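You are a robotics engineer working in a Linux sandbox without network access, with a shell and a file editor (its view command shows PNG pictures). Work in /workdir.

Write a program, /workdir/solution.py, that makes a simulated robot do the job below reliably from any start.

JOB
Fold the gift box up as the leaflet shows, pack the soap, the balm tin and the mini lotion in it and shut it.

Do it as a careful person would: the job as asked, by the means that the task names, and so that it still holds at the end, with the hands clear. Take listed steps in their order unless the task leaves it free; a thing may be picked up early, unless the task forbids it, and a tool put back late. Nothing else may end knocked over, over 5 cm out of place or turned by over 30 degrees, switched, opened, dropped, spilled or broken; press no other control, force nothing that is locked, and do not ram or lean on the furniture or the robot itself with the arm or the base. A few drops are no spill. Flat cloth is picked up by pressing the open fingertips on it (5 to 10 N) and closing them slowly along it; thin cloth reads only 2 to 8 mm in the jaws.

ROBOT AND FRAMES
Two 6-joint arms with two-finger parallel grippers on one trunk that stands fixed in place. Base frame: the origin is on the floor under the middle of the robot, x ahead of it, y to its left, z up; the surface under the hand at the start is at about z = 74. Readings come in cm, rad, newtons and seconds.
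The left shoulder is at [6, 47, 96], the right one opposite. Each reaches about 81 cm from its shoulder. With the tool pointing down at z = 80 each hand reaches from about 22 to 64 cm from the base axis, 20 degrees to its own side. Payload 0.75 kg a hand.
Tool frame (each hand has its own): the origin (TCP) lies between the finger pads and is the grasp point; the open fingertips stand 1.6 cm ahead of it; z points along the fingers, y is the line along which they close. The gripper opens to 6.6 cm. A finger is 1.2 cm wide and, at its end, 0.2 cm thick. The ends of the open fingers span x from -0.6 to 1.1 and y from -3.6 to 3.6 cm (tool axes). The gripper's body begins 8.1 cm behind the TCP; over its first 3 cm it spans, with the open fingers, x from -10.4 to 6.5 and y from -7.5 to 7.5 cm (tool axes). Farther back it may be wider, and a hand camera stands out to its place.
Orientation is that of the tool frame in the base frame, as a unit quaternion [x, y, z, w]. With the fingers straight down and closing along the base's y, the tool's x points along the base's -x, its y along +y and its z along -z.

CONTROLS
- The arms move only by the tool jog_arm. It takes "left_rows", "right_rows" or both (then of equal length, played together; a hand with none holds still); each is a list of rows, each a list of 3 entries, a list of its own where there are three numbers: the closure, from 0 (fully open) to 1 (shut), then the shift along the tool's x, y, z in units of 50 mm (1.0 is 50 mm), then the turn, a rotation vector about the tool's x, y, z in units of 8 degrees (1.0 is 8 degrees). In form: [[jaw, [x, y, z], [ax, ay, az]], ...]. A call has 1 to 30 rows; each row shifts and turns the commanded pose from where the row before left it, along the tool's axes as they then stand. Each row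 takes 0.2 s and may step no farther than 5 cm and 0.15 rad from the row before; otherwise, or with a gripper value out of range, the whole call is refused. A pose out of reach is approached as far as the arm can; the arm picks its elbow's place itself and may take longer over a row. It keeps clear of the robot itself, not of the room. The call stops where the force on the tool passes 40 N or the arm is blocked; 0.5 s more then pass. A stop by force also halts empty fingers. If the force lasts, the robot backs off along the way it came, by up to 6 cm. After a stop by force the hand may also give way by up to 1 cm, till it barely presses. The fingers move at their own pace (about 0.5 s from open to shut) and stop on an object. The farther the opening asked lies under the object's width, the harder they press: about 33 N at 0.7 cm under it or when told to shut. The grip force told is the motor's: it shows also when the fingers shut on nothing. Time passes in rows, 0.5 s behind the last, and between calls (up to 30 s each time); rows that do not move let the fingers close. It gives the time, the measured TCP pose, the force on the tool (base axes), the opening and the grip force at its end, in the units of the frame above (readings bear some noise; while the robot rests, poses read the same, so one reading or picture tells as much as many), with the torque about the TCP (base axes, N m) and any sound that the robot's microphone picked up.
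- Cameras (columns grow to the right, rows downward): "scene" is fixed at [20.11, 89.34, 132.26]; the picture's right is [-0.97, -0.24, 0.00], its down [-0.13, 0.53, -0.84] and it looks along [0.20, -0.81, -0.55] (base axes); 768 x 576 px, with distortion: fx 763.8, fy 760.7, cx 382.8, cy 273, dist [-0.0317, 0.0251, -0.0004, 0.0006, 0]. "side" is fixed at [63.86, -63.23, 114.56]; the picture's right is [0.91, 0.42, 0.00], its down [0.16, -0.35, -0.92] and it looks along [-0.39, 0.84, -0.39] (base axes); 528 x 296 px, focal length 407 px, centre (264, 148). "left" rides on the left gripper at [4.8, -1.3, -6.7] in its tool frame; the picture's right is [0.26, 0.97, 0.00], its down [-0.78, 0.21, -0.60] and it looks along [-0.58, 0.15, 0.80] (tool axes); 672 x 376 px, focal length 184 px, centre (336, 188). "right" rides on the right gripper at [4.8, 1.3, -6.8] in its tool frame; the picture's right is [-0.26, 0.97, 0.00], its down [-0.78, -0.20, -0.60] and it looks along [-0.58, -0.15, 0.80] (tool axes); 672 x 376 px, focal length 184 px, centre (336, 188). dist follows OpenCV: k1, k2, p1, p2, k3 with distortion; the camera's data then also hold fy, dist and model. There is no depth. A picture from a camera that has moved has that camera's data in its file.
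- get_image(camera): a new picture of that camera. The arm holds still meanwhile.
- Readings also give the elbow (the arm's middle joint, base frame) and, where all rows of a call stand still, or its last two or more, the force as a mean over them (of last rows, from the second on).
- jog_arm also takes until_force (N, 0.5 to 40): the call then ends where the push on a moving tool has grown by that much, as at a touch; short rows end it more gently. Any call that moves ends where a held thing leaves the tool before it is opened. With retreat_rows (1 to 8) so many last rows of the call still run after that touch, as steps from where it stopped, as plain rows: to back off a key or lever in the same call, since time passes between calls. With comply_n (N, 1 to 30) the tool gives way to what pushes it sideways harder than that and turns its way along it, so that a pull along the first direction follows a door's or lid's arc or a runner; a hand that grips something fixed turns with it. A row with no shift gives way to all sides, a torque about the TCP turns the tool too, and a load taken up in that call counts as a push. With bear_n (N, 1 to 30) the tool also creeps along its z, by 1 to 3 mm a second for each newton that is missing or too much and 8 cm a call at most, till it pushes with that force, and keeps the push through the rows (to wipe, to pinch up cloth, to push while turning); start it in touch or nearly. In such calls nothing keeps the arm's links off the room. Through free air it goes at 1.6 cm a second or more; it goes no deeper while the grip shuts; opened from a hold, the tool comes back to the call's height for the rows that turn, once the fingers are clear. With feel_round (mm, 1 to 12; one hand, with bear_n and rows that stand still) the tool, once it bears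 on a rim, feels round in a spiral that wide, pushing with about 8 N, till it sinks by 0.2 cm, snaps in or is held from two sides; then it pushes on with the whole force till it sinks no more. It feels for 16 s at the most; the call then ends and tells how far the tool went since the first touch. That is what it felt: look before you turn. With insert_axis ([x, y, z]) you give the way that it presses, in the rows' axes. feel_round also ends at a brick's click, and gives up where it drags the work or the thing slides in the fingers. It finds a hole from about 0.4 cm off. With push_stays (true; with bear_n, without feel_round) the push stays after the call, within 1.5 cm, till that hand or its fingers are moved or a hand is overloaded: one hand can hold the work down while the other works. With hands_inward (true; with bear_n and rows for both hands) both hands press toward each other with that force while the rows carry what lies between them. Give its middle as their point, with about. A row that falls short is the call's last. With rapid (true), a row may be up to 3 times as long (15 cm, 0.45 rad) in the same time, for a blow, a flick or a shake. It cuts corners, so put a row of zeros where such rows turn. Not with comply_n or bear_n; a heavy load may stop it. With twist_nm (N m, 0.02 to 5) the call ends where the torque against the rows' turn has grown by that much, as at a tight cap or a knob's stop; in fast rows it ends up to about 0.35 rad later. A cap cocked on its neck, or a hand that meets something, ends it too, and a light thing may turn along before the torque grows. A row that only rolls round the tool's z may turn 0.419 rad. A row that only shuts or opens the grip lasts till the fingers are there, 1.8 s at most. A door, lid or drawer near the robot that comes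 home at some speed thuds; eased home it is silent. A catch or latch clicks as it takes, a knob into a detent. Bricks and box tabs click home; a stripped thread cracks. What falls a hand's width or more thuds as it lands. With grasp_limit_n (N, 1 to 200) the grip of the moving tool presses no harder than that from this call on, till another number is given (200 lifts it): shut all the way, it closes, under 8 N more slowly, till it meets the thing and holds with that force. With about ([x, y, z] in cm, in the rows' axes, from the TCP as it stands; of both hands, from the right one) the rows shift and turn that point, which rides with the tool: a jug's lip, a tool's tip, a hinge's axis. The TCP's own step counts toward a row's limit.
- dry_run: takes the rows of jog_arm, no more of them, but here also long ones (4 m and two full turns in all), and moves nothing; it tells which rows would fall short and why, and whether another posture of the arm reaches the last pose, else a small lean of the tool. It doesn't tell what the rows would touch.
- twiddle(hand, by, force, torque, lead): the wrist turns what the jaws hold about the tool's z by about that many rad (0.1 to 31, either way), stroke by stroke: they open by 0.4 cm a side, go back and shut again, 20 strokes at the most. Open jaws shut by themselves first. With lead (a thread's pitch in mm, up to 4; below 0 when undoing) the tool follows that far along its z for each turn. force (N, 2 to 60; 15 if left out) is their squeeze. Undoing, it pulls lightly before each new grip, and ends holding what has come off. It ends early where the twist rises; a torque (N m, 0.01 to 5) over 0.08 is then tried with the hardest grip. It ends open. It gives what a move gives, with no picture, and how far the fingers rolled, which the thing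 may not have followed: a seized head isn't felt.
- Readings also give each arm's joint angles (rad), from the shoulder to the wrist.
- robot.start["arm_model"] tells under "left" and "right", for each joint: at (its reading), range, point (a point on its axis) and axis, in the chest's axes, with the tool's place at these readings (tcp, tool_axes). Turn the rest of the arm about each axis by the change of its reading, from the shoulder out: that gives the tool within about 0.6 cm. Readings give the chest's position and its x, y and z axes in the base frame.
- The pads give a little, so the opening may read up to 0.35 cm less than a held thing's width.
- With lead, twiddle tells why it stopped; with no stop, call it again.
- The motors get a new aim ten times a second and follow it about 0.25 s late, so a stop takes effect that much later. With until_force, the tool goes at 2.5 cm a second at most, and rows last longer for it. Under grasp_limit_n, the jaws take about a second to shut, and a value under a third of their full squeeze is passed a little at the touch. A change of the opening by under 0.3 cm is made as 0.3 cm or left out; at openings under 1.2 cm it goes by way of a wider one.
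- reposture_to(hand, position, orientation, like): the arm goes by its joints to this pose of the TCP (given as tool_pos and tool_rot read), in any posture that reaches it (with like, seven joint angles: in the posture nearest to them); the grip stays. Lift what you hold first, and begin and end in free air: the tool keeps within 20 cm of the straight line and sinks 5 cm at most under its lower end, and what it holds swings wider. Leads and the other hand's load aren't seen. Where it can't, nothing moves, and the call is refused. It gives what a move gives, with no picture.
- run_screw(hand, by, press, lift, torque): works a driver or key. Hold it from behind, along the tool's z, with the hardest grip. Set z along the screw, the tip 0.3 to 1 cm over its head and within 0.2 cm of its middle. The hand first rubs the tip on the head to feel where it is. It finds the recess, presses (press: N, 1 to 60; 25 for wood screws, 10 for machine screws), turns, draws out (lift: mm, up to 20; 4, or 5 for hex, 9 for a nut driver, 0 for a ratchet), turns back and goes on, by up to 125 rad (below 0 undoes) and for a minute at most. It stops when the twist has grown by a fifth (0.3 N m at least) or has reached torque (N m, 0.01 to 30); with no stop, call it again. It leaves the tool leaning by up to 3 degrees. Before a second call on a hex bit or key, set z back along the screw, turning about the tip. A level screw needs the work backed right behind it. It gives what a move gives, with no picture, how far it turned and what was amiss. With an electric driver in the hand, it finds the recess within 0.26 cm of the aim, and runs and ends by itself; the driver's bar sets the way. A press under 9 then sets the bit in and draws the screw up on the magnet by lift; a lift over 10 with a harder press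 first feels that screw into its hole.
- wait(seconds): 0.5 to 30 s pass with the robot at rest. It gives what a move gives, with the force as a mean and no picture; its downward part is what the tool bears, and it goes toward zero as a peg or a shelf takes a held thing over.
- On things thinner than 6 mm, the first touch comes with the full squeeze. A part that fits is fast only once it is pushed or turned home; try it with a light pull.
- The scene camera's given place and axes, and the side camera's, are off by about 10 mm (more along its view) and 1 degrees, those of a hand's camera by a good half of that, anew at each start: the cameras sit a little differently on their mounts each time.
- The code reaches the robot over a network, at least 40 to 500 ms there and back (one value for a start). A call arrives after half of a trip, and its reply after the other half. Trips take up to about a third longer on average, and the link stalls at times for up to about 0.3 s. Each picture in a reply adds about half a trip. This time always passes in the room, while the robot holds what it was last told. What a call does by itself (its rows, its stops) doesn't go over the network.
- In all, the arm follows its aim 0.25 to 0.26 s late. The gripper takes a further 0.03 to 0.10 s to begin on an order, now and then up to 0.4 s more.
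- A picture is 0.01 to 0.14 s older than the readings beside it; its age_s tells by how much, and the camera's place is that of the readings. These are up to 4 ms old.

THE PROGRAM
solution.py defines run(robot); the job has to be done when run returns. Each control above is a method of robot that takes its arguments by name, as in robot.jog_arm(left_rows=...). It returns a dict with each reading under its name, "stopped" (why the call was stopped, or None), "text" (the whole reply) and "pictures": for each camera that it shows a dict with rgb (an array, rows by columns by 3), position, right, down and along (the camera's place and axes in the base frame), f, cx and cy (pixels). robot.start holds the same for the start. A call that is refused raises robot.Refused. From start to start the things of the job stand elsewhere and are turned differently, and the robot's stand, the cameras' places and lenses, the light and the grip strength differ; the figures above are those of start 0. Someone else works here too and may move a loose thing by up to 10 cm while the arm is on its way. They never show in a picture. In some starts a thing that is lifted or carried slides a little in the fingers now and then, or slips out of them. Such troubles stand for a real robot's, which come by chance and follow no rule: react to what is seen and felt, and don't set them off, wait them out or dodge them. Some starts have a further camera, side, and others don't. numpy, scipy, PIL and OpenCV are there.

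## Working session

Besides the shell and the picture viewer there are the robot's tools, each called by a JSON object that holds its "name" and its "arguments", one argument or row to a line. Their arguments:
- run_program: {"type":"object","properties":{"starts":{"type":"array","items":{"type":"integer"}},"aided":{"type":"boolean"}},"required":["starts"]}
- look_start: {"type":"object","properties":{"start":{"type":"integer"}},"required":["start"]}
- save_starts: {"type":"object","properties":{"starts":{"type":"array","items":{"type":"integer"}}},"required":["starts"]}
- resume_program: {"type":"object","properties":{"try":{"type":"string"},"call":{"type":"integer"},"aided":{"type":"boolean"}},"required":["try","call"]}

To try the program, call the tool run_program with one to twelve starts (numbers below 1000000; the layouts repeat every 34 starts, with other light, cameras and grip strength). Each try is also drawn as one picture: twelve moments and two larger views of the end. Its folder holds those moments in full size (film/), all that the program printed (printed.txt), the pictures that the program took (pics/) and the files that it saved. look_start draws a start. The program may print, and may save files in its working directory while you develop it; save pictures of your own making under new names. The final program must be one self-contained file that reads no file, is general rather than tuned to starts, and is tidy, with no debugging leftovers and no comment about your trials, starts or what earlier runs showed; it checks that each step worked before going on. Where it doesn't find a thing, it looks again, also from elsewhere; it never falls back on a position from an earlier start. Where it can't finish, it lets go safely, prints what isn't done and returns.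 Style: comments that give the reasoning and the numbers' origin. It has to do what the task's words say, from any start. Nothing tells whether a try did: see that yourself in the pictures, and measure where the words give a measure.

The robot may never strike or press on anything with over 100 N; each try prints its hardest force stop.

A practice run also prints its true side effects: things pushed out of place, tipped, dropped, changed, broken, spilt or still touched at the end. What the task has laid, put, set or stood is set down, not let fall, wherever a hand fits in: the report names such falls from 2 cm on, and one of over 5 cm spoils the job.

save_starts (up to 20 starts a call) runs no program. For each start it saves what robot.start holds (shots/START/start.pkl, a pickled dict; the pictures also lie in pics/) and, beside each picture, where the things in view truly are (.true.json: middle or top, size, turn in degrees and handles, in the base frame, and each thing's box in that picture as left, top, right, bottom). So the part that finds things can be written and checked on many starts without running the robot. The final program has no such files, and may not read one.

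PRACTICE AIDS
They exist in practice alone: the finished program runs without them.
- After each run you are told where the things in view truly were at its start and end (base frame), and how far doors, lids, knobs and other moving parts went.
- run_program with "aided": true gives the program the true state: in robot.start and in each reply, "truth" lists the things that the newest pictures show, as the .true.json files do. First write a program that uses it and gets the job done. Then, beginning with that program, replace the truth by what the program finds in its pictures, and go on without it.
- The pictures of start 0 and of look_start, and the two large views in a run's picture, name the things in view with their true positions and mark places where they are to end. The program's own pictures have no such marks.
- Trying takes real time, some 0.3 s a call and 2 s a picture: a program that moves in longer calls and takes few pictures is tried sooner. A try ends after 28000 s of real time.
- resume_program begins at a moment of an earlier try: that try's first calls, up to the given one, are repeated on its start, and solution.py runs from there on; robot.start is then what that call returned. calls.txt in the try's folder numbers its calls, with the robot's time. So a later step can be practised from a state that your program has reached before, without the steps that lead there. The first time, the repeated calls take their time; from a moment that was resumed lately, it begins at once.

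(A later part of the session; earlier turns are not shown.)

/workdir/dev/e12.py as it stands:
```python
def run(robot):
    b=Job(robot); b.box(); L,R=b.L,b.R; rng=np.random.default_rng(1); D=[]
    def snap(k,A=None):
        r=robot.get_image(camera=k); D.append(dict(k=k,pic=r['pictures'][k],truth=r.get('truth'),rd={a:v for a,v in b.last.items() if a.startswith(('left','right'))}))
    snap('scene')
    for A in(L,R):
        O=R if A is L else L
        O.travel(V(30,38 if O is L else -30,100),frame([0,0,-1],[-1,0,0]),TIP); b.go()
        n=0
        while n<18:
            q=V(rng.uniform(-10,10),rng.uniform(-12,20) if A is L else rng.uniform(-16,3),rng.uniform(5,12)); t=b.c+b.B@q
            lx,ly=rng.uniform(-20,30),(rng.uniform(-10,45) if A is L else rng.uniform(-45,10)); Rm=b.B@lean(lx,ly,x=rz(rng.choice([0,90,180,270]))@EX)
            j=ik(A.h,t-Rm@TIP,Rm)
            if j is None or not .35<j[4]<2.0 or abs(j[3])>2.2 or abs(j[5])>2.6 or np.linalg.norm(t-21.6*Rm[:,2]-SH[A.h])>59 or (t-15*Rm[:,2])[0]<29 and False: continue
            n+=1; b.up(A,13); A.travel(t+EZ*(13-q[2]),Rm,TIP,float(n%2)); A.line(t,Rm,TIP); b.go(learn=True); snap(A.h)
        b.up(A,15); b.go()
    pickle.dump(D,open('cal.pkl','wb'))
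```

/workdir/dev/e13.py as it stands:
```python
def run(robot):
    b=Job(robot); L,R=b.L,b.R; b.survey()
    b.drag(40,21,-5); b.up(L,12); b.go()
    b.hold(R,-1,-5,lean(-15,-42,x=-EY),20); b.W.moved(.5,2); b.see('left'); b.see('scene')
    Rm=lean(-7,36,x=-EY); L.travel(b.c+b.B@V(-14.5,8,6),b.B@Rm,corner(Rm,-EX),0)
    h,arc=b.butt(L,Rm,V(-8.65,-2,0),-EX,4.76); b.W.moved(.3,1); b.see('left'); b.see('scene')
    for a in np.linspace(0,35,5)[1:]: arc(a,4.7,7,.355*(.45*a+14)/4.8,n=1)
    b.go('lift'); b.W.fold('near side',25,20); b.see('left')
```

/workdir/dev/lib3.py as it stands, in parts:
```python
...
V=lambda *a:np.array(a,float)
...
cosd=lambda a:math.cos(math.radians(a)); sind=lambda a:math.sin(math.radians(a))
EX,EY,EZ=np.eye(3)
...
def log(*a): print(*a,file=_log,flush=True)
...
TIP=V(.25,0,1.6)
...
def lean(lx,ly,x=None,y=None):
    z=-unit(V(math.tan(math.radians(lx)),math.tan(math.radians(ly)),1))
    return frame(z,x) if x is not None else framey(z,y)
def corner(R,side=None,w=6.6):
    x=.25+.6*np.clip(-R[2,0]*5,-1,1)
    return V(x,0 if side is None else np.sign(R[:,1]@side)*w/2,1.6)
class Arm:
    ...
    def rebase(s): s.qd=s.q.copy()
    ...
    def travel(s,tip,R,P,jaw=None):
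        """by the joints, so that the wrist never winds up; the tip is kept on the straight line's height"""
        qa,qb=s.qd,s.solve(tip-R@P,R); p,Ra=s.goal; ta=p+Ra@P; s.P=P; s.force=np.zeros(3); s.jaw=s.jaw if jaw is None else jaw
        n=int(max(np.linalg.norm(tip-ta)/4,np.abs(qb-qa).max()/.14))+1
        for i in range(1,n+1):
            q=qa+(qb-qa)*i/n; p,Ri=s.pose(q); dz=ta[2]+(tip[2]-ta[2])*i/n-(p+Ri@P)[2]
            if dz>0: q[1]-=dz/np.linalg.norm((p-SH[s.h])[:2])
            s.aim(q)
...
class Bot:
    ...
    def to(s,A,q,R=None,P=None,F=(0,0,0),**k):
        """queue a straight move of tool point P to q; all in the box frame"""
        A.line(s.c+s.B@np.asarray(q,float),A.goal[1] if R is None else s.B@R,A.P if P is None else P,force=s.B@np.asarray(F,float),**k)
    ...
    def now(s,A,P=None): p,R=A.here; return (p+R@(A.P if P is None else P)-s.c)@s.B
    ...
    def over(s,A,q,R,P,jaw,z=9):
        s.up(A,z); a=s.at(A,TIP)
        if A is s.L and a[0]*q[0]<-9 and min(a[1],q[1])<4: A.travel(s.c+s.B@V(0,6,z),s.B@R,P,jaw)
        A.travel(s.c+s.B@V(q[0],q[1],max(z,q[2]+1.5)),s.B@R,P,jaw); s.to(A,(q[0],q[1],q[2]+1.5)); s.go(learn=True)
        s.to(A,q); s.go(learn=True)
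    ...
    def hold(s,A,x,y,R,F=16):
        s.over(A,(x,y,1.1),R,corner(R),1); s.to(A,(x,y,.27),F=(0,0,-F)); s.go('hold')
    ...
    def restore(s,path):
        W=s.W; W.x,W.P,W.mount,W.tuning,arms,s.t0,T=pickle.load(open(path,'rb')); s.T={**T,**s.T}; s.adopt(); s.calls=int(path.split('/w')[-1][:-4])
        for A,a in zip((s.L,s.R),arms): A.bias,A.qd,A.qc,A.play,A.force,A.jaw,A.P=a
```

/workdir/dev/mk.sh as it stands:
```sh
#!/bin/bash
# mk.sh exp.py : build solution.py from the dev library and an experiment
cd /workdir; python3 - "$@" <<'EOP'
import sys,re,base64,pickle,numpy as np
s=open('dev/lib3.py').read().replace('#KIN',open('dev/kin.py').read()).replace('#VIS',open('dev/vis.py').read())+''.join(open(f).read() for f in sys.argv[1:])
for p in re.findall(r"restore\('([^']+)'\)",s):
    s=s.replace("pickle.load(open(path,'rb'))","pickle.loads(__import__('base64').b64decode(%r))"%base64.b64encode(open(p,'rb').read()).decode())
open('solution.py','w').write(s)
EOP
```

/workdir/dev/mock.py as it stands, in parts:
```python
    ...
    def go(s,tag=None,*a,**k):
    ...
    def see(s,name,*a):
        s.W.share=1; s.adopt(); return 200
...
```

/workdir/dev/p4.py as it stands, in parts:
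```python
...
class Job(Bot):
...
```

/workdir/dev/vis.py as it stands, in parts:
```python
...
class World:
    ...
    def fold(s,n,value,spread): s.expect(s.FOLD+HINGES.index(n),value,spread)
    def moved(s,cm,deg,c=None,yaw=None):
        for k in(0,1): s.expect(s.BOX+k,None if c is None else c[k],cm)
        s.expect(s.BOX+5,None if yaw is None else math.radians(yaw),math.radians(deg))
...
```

View /workdir/pics/leaf.png

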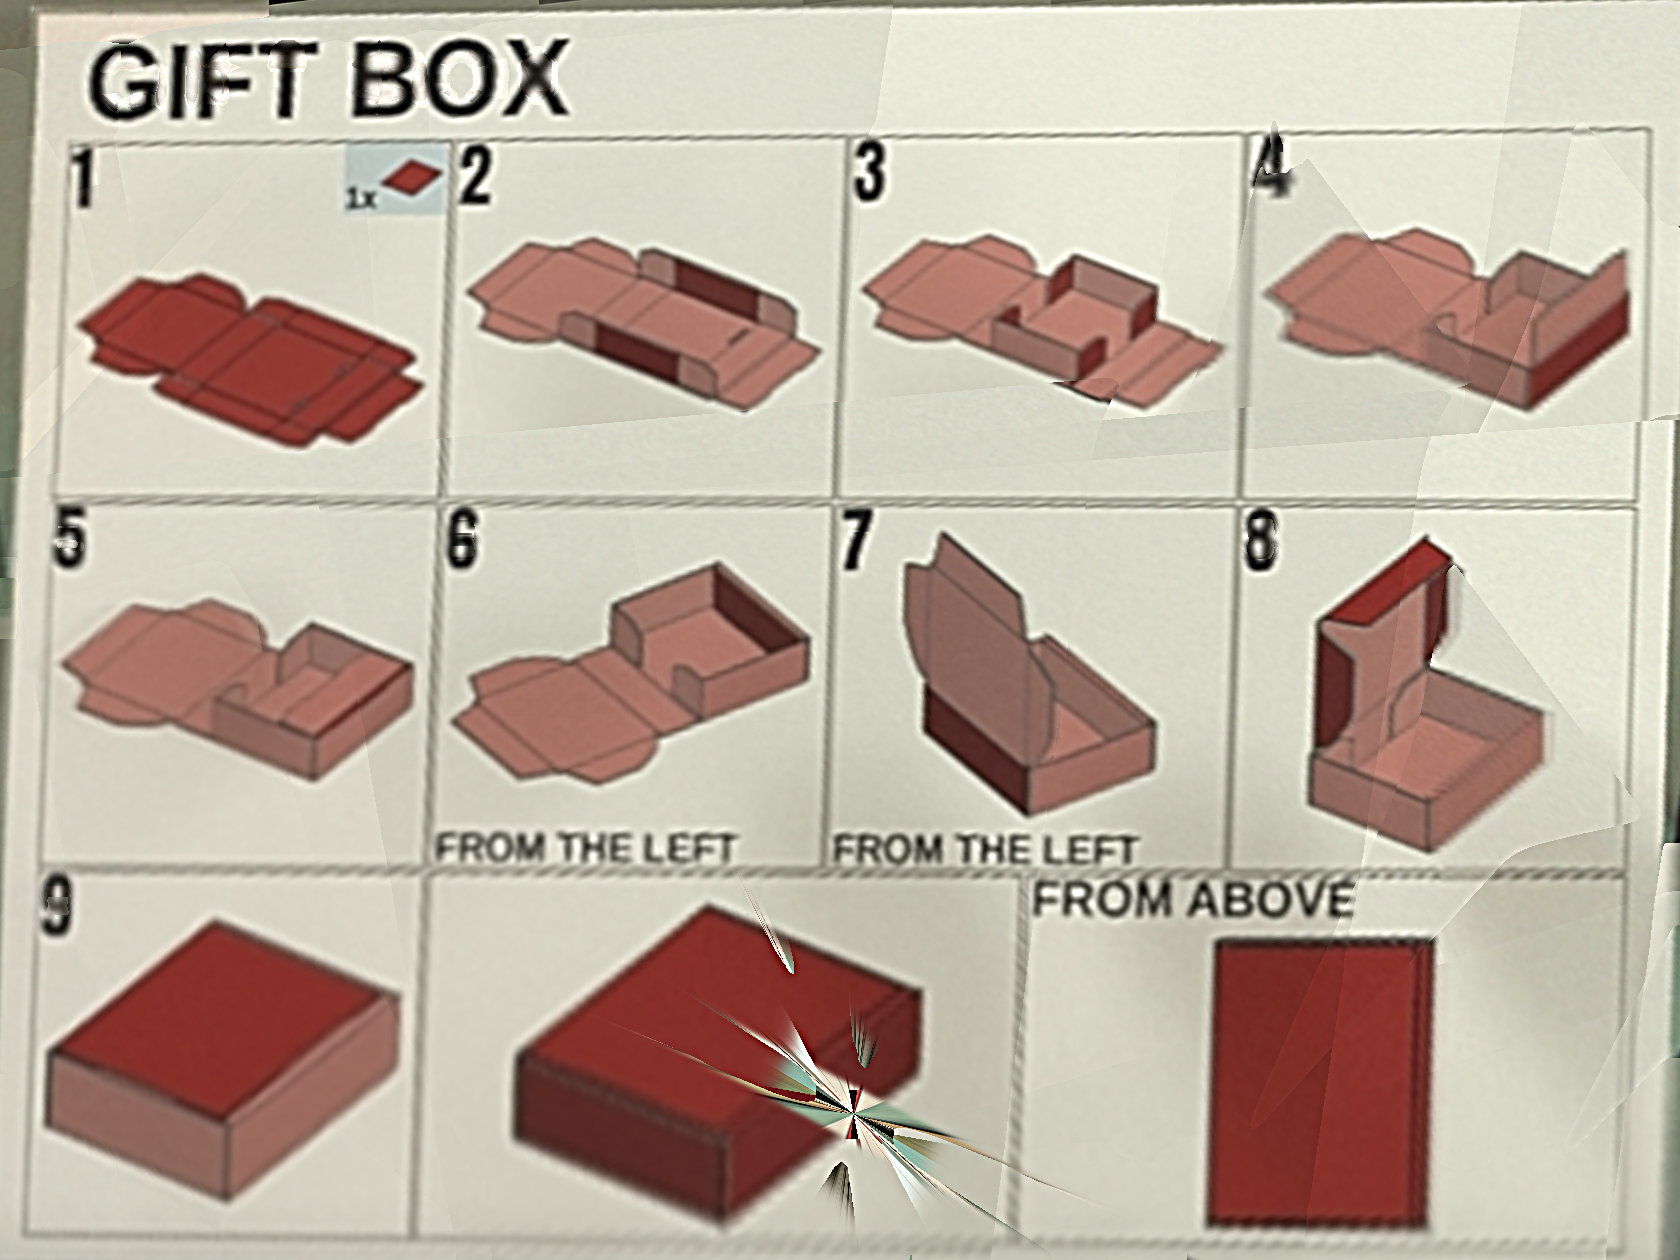

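```bash
cd /workdir; cat > dev/e17.py <<'EOF'
def run(robot):
    b=Job(robot); L,R=b.L,b.R; b.restore('runs/021_start33/w61.pkl'); A=L; u=-EX; Ln=4.76
    L.travel(b.c+b.B@V(-14.5,8,7),b.B@lean(-13,36,x=-EY),TIP,0); b.go()
    def tell(tag):
        t=b.T['near side']; log(tag,b.now(A),A.F@b.B,'ns',t['now'],b.T['near front ear']['now'],b.T['near back ear']['now'],'q',np.degrees(A.q).round(1),b.T['gift box']['centre'],b.T['gift box']['tilt'])
    def trial(lx,ly,F,Fz,steps,Y=0):
        Rm=lean(lx,ly,x=-EY); o=V(-8.65,Y,0); q=o+u*(Ln+.35); log('---',lx,ly,F,Fz,steps)
        b.over(A,q+EZ*.7,Rm,corner(Rm,u),0,z=2.5); b.to(A,q-EZ*.15,F=-EZ*3); b.go(); tell('down')
        q=b.now(A); way=(q-o)@u-Ln
        b.to(A,q-u*way,F=-u*5-EZ*3,step=.3); b.to(A,q-u*way,F=-u*F-EZ*Fz); b.go(); tell('butt'); A.rebase(); h=b.now(A)-u*Ln
        def arc(a,r,fr,fn,**k): b.to(A,h+u*r*cosd(a)+EZ*(r*sind(a)+.14*(1-cosd(a))),F=u*(-fr*cosd(a)-fn*sind(a))+EZ*(-fr*sind(a)+fn*cosd(a)),**k)
        for grp in steps:
            for a,fn in grp: arc(a,Ln,F,fn,n=1)
            b.go(); tell(str(grp))
        arc(3,Ln,F*.6,0,n=2); arc(3,Ln+1,0,0); b.go(); b.W.moved(.4,1.5); b.W.fold('near side',2,3); b.see('left')
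    trial(-15,36,8,2,[[(0,-1)],[(0,0)],[(.5,0)],[(1,.5)],[(2,1)],[(3,1)],[(5,1)],[(8,1.2)]])
    trial(-15,36,8,2,[[(7,1.2),(14,1.2)]])
    b.hold(R,-1,-5,lean(-15,-42,x=-EY),16)
    trial(-15,36,8,2,[[(7,1.2),(14,1.2)]])
    trial(-25,30,8,2,[[(7,1.2),(14,1.2)]])
EOF
dev/mk.sh dev/p4.py dev/e17.py; grep -n "hold(" dev/e13.py dev/e12.py | cut -c1-200; cat dev/mock.py
```

```text
dev/e13.py:4:    b.hold(R,-1,-5,lean(-15,-42,x=-EY),20); b.W.moved(.5,2); b.see('left'); b.see('scene')
"""offline kinematic check: python3 dev/mock.py start [start..]; prints margins that are small"""
import sys,os,pickle,math,numpy as np; sys.path.insert(0,'/workdir/dev')
os.chdir('/workdir')
from geom import truth
from scipy.spatial import cKDTree
from scipy.spatial.transform import Rotation as Rot
def boxpts(x0,x1,y0,y1,h0,h1,d=1.2):
    g=[np.linspace(a,b,max(2,int(abs(b-a)/d)+2)) for a,b in((x0,x1),(y0,y1),(h0,h1))]
    P=np.stack(np.meshgrid(*g),-1).reshape(-1,3); m=np.zeros(len(P),bool)
    for i in range(3): m|=(P[:,i]==g[i][0])|(P[:,i]==g[i][-1])
    P=P[m]; P[:,2]=1.6-P[:,2]; return P
BODY=np.vstack([boxpts(-3,3.5,-7.6,7.6,9.7,13),boxpts(4.8,6.5,-2.2,2.2,8.2,10.5),boxpts(-11,-6,-2.2,2.2,11.2,16),boxpts(-3.5,3.5,-3.5,3.5,13,24)])
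def cloud(w):
    F=[(.25+sx*(.6+.315*min(h,7.3)),sy*(w/2+(.105*h if k==0 else .2+.424*h)),1.6-h) for h in np.arange(0,9.7,.8) for sx in(-1,0,1) for sy in(-1,1) for k in(0,1)]
    return np.vstack([BODY,np.clip(F,[-9,-7.6,-20],[9,7.6,9])])
src=open('solution.py').read().replace("open('log.txt','w')","open('/tmp/mocklog.txt','w')")
verbose='-v' in sys.argv
for st in [a for a in sys.argv[1:] if a[0]!='-']:
    M={}; exec(src,M); T=truth(int(st)); start=pickle.load(open(f'shots/{st}/start.pkl','rb')); start['truth']=list(T.values()); bots=[]; trace={'left':[],'right':[]}
    oi=M['Bot'].__init__; oa=M['Arm'].aim; og=M['Bot'].go
    def init(s,r): bots.append(s); oi(s,r)
    def aim(s,q):
        n=len(s.rows); oa(s,q); trace[s.h]+=[(q,s.jaw)]*(len(s.rows)-n)
    pend=[]
    def go(s,tag=None,*a,**k):
        n=max(map(len,trace.values())); m={}
        def mn(k,v): m[k]=min(m.get(k,99),v)
        for i in range(n):
            C={}
            for A in(s.L,s.R):
                t=trace[A.h]; q,j=t[min(i,len(t)-1)] if t else (A.qd,A.jaw); p,R=A.pose(q); c=C[A.h]=p+cloud(6.6*(1-j))@R.T; h=A.h[0]
                if not t: continue
                mn(h+'ext',60.6-np.linalg.norm(p-19.98*R[:,2]-M['SH'][A.h])); mn(h+'q4',math.degrees(min(q[4],2.2-q[4]))/10); mn(h+'q35',(175-math.degrees(np.abs(q[[3,5]]).max()))/5)
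                mn(h+'plat',np.maximum(c[:,0]-17,c[:,2]-83.3).min()); mn(h+'tab',c[:len(BODY),2].min()-74)
                l=c[c[:,1]>-5]; 
                if len(l): mn(h+'leaf',((max(58,s.c[0]+18)+(l[:,2]-74)*.7-l[:,0])*.82).min())
            dd=cKDTree(C['left']).query(C['right'])[0]
            if dd.min()<m.get('gg',99): where=(f'{i}/{n}',((C['right'][dd.argmin()]-s.c)@s.B).round())
            mn('gg',dd.min())
        for t in trace.values(): t.clear()
        bad={k:round(float(v),1) for k,v in m.items() if v<(2 if not verbose else 4)}
        if bad: print(st,s.calls,tag,bad,*(where if 'gg' in bad else ()))
        og(s,tag,*a,**k)
    def see(s,name,*a):
        s.W.share=1; s.adopt(); return 200
    def find(w,cam):
        b=T['gift box']; w.moved(1,1,b['centre'],b['yaw']); return True
    M['Bot'].see=see; M['World'].find_blank=find; M['World'].fit=lambda *a:200; M['Bot'].__init__=init; M['Arm'].aim=aim; M['Bot'].go=go
    class Robot:
        def jog_arm(r,**k):
            b=bots[0]; d=dict(start); d['stopped']=None; d['text']=''; d['t']=0
            for A in(b.L,b.R):
                p,R=M['fk'](A.h,A.qd); q=A.qd*M['SG'][A.h]
                d[A.h+'_joint angles']=[q[0],q[1],0,*q[2:]]; d[A.h+'_tool_pos']=p; d[A.h+'_tool_rot']=Rot.from_matrix(R).as_quat(); d[A.h+'_gripper_width']=6.6*(1-A.jaw)
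            if hasattr(b,'c'): T['gift box']['centre']=list(b.c); T['gift box']['yaw']=math.degrees(math.atan2(b.B[1,0],b.B[0,0]))
            return d
        def get_image(r,camera): return {'pictures':start['pictures']}
        def wait(r,**k): return r.jog_arm()
    r=Robot(); r.start=start
    try: M['run'](r)
    except Exception as e:
        import traceback; print(st,'EXC',e,[f.name+':'+str(f.lineno) for f in traceback.extract_tb(e.__traceback__)][1:4])
```

{"name": "resume_program", "arguments": {
  "try": "021_start33",
  "call": 61,
  "aided": true
}}

```text
start 33: the program ran to its end; ended at 136 s after 39 calls; force stops 0; side effects: none; picture: runs/023_start33/film.png
truly, at the start (base frame, cm): gift box middle [36.6, 10.9, 74.1], turned -13.0 degrees; soap middle [41.5, -20.7, 75.9], turned 107.0 degrees; gift box inside top [36.7, 11.1, 74.3], turned -13.0 degrees; balm tin middle [50.0, -18.1, 75.8], turned 91.0 degrees; mini lotion middle [58.8, -17.5, 75.9], turned -174.0 degrees; gift box front wall middle [34.5, 1.8, 74.1], turned to -0.0 degrees (shut 90.0, open 0.0); gift box left side middle [25.9, 13.5, 74.1], turned to 0.0 degrees (shut 90.0, open 0.0); gift box wall top middle [33.8, -0.8, 74.1], turned to -0.0 degrees (shut 90.0, open 0.0); gift box back wall middle [38.8, 20.0, 74.1], turned to -0.0 degrees (shut 90.0, open 0.0); gift box left front ear middle [23.7, 4.2, 74.1], turned to -0.0 degrees (shut 90.0, open 0.0); gift box inner wall middle [33.2, -3.5, 74.1], turned to 0.0 degrees (shut 90.0, open 0.0); gift box left back ear middle [28.0, 22.5, 74.1], turned to 0.0 degrees (shut 90.0, open 0.0); gift box right side middle [47.4, 8.4, 74.1], turned to 0.0 degrees (shut 90.0, open 0.0); gift box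 right front ear middle [45.2, -0.9, 74.1], turned to -0.0 degrees (shut 90.0, open 0.0); gift box right back ear middle [49.5, 17.4, 74.1], turned to 0.0 degrees (shut 90.0, open 0.0); gift box lid middle [40.8, 28.5, 74.1], turned to -0.0 degrees (shut 90.0, open 0.0)
truly, at the end (base frame, cm): gift box middle [43.1, 22.0, 74.2], turned -5.0 degrees; soap middle [41.5, -20.7, 75.9], turned 107.0 degrees; gift box inside top [43.1, 22.2, 74.3], turned -5.0 degrees; balm tin middle [50.0, -18.1, 75.8], turned 91.0 degrees; mini lotion middle [58.8, -17.5, 75.9], turned -174.0 degrees; gift box left side middle [32.1, 22.9, 74.2], turned to 0.7 degrees (shut 90.0, open 0.0); gift box front wall middle [42.3, 12.7, 74.2], turned to 0.2 degrees (shut 90.0, open 0.0); gift box wall top middle [42.1, 10.0, 74.2], turned to -0.1 degrees (shut 90.0, open 0.0); gift box left back ear middle [32.9, 32.2, 74.2], turned to 0.0 degrees (shut 90.0, open 0.0); gift box left front ear middle [31.3, 13.5, 74.2], turned to 0.0 degrees (shut 90.0, open 0.0); gift box inner wall middle [41.9, 7.3, 74.2], turned to 0.1 degrees (shut 90.0, open 0.0); gift box right front ear middle [51.9, 11.7, 76.4], turned to -1.1 degrees (shut 90.0, open 0.0); gift box right side middle [52.6, 21.2, 76.4], turned to 68.3 degrees (shut 90.0, open 0.0); gift box back wall middle [43.9, 31.3, 74.2], turned to -0.0 degrees (shut 90.0, open 0.0); gift box left lid wing middle [34.7, 41.2, 74.2], turned to 0.2 degrees (shut 90.0, open 0.0); gift box right back ear middle [53.4, 30.4, 76.4], turned to -1.1 degrees (shut 90.0, open 0.0)
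truly, parts that move: gift box front wall turns from 90 (shut) to 0 (open) degrees: -0 at the start, -0 to 0.2 on the way, 0.2 at the end; gift box left side turns from 90 (shut) to 0 (open) degrees: 0 at the start, 0 to 13 on the way, 0.7 at the end; gift box wall top turns from 90 (shut) to 0 (open) degrees: -0 at the start, -0.1 to -0 on the way, -0.1 at the end; gift box back wall turns from 90 (shut) to 0 (open) degrees: -0 at the start, -0.2 to -0 on the way, -0 at the end; gift box left front ear turns from 90 (shut) to 0 (open) degrees: -0 at the start, -0 to 0.1 on the way, 0 at the end; gift box inner wall turns from 90 (shut) to 0 (open) degrees: 0 at the start, 0 to 0.1 on the way, 0.1 at the end; gift box left back ear turns from 90 (shut) to 0 (open) degrees: 0 at the start, 0 to 0.1 on the way, 0 at the end; gift box right side turns from 90 (shut) to 0 (open) degrees: 0 at the start, 0 to 68.8 on the way, 68.3 at the end
```

```bash
cd /workdir; cat $(dev/L)/log.txt | cut -c1-220
```

```text
--- -15 36 8 2 [[(0, -1)], [(0, 0)], [(0.5, 0)], [(1, 0.5)], [(2, 1)], [(3, 1)], [(5, 1)], [(8, 1.2)]]
down [-13.87  -0.03  -0.14] [-0.5  -0.12  5.1 ] ns 0.1 0.0 0.1 q [ -29.8   22.5  144.4 -118.4   29.8    8. ] [41.2, 22.8, 74.1] 0
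butt [-13.44   0.03  -0.08] [-4.77 -0.81  4.4 ] ns 0.1 0.0 0.1 q [ -29.3   22.6  143.8 -117.4   29.6    7.1] [41.2, 22.8, 74.2] 0
[(0, -1)] [-13.36   0.18  -0.11] [-6.34 -1.48  1.6 ] ns 0.1 0.1 0.1 q [ -29.    22.6  143.7 -116.7   29.4    6.6] [41.2, 22.8, 74.1] 0
[(0, 0)] [-13.34   0.15  -0.14] [-5.99 -0.26  2.3 ] ns 0.1 0.1 0.1 q [ -29.    22.7  143.6 -116.6   29.4    6.2] [41.3, 22.8, 74.1] 0
[(0.5, 0)] [-13.26   0.17  -0.15] [-7.02  0.29 -0.2 ] ns 0.0 0.1 0.1 q [ -29.    22.7  143.6 -117.    29.4    7.1] [41.3, 22.8, 74.1] 0
[(1, 0.5)] [-13.18   0.23   0.01] [-4.54  0.9  -2.8 ] ns 1.8 0.1 0.1 q [ -28.9   22.3  143.6 -116.4   29.1    6.2] [41.3, 22.8, 74.1] 0
[(2, 1)] [-13.17   0.22   0.13] [-5.56  1.36 -3.  ] ns 3.4 0.1 0.0 q [ -28.9   22.   143.6 -115.9   29.     5.8] [41.4, 22.8, 74.1] 0
[(3, 1)] [-13.13   0.24   0.17] [-5.33  0.57 -3.5 ] ns 3.6 0.1 0.0 q [ -28.9   21.9  143.7 -116.4   29.     6.2] [41.4, 22.7, 74.1] 0
[(5, 1)] [-13.13   0.22   0.36] [-3.17 -0.64 -4.4 ] ns 6.0 0.1 0.0 q [ -28.8   21.5  143.8 -116.    29.     5.5] [41.4, 22.7, 74.1] 0
[(8, 1.2)] [-13.12   0.24   0.54] [-3.85 -1.27 -4.6 ] ns 8.4 0.1 0.0 q [ -28.8   21.   143.8 -115.2   28.7    4.7] [41.4, 22.7, 74.1] 0
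#76 see left n53 0.93 fs=73 | 0.1,0.0,-0.4 fs=69
--- -15 36 8 2 [[(7, 1.2), (14, 1.2)]]
down [-13.66   0.09  -0.14] [-6.46  7.21 14.7 ] ns 1.0 0.0 0.0 q [ -28.8   22.8  144.  -116.6   30.5    8.7] [41.4, 22.7, 74.1] 0
butt [-13.13   0.23  -0.16] [-7.05  0.66  2.3 ] ns 0.5 0.0 0.0 q [ -28.1   23.1  143.4 -116.2   30.4    7.7] [41.6, 22.7, 74.2] 0
[(7, 1.2), (14, 1.2)] [-12.68   0.45   0.88] [-6.55 -1.01 -4.3 ] ns 13.0 0.0 0.0 q [ -27.7   20.5  143.4 -112.9   29.     4.1] [41.8, 22.6, 74.2] 0
#83 see left n57 0.95 fs=73 | 0.2,0.1,-0.4 fs=68
#86 hold r -0.9,-4.9,1.7 e 0.1,0.1,1.4 F -0,1,1 | 0.1,-0.5,0.6 fs=68 ['right hand out of reach, approached as far as the arm can: row 1 (row 1: joint 2 at its end (1 is at the shoulder); short by 2.3 cm and 0.052 rad)']
--- -15 36 8 2 [[(7, 1.2), (14, 1.2)]]
down [-13.76   0.06  -0.15] [-1.98  2.72  6.2 ] ns 0.9 0.0 0.0 q [ -27.3   23.2  142.4 -110.5   30.4    4.8] [42.0, 21.9, 74.2] 0
butt [-12.33   0.23   0.09] [-1.55  0.45  0.9 ] ns 0.7 0.0 0.0 q [ -26.1   23.3  140.9 -110.    30.2    4.2] [43.0, 22.0, 74.2] 0
[(7, 1.2), (14, 1.2)] [-10.89   0.43   1.94] [ 0.21 -0.08 -2.  ] ns 0.7 0.0 0.0 q [ -25.    19.9  140.2 -106.2   29.2   -0.9] [43.1, 22.0, 74.2] 0
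#93 see left n0 0.95 fs=73 | 1.2,-0.4,0.6 fs=68
--- -25 30 8 2 [[(7, 1.2), (14, 1.2)]]
down [-13.93   0.08  -0.08] [-9.24  6.12 16.5 ] ns 0.7 0.0 0.0 q [ -36.4   19.6  147.4 -146.1   25.1   35.2] [43.1, 22.0, 74.2] 0
butt [-13.84   0.01  -0.06] [-16.46   5.92  17.9 ] ns 0.7 0.0 0.0 q [ -36.4   19.6  147.2 -145.7   24.9   34.9] [43.1, 22.0, 74.2] 0
[(7, 1.2), (14, 1.2)] [-12.23  -0.04   1.83] [ 0.4   0.04 -2.6 ] ns 0.7 0.0 0.0 q [ -35.1   16.1  146.4 -143.5   23.2   32. ] [43.1, 22.0, 74.2] 0
#100 see left n89 0.97 fs=73 | 0.1,0.0,-0.3 fs=68
```

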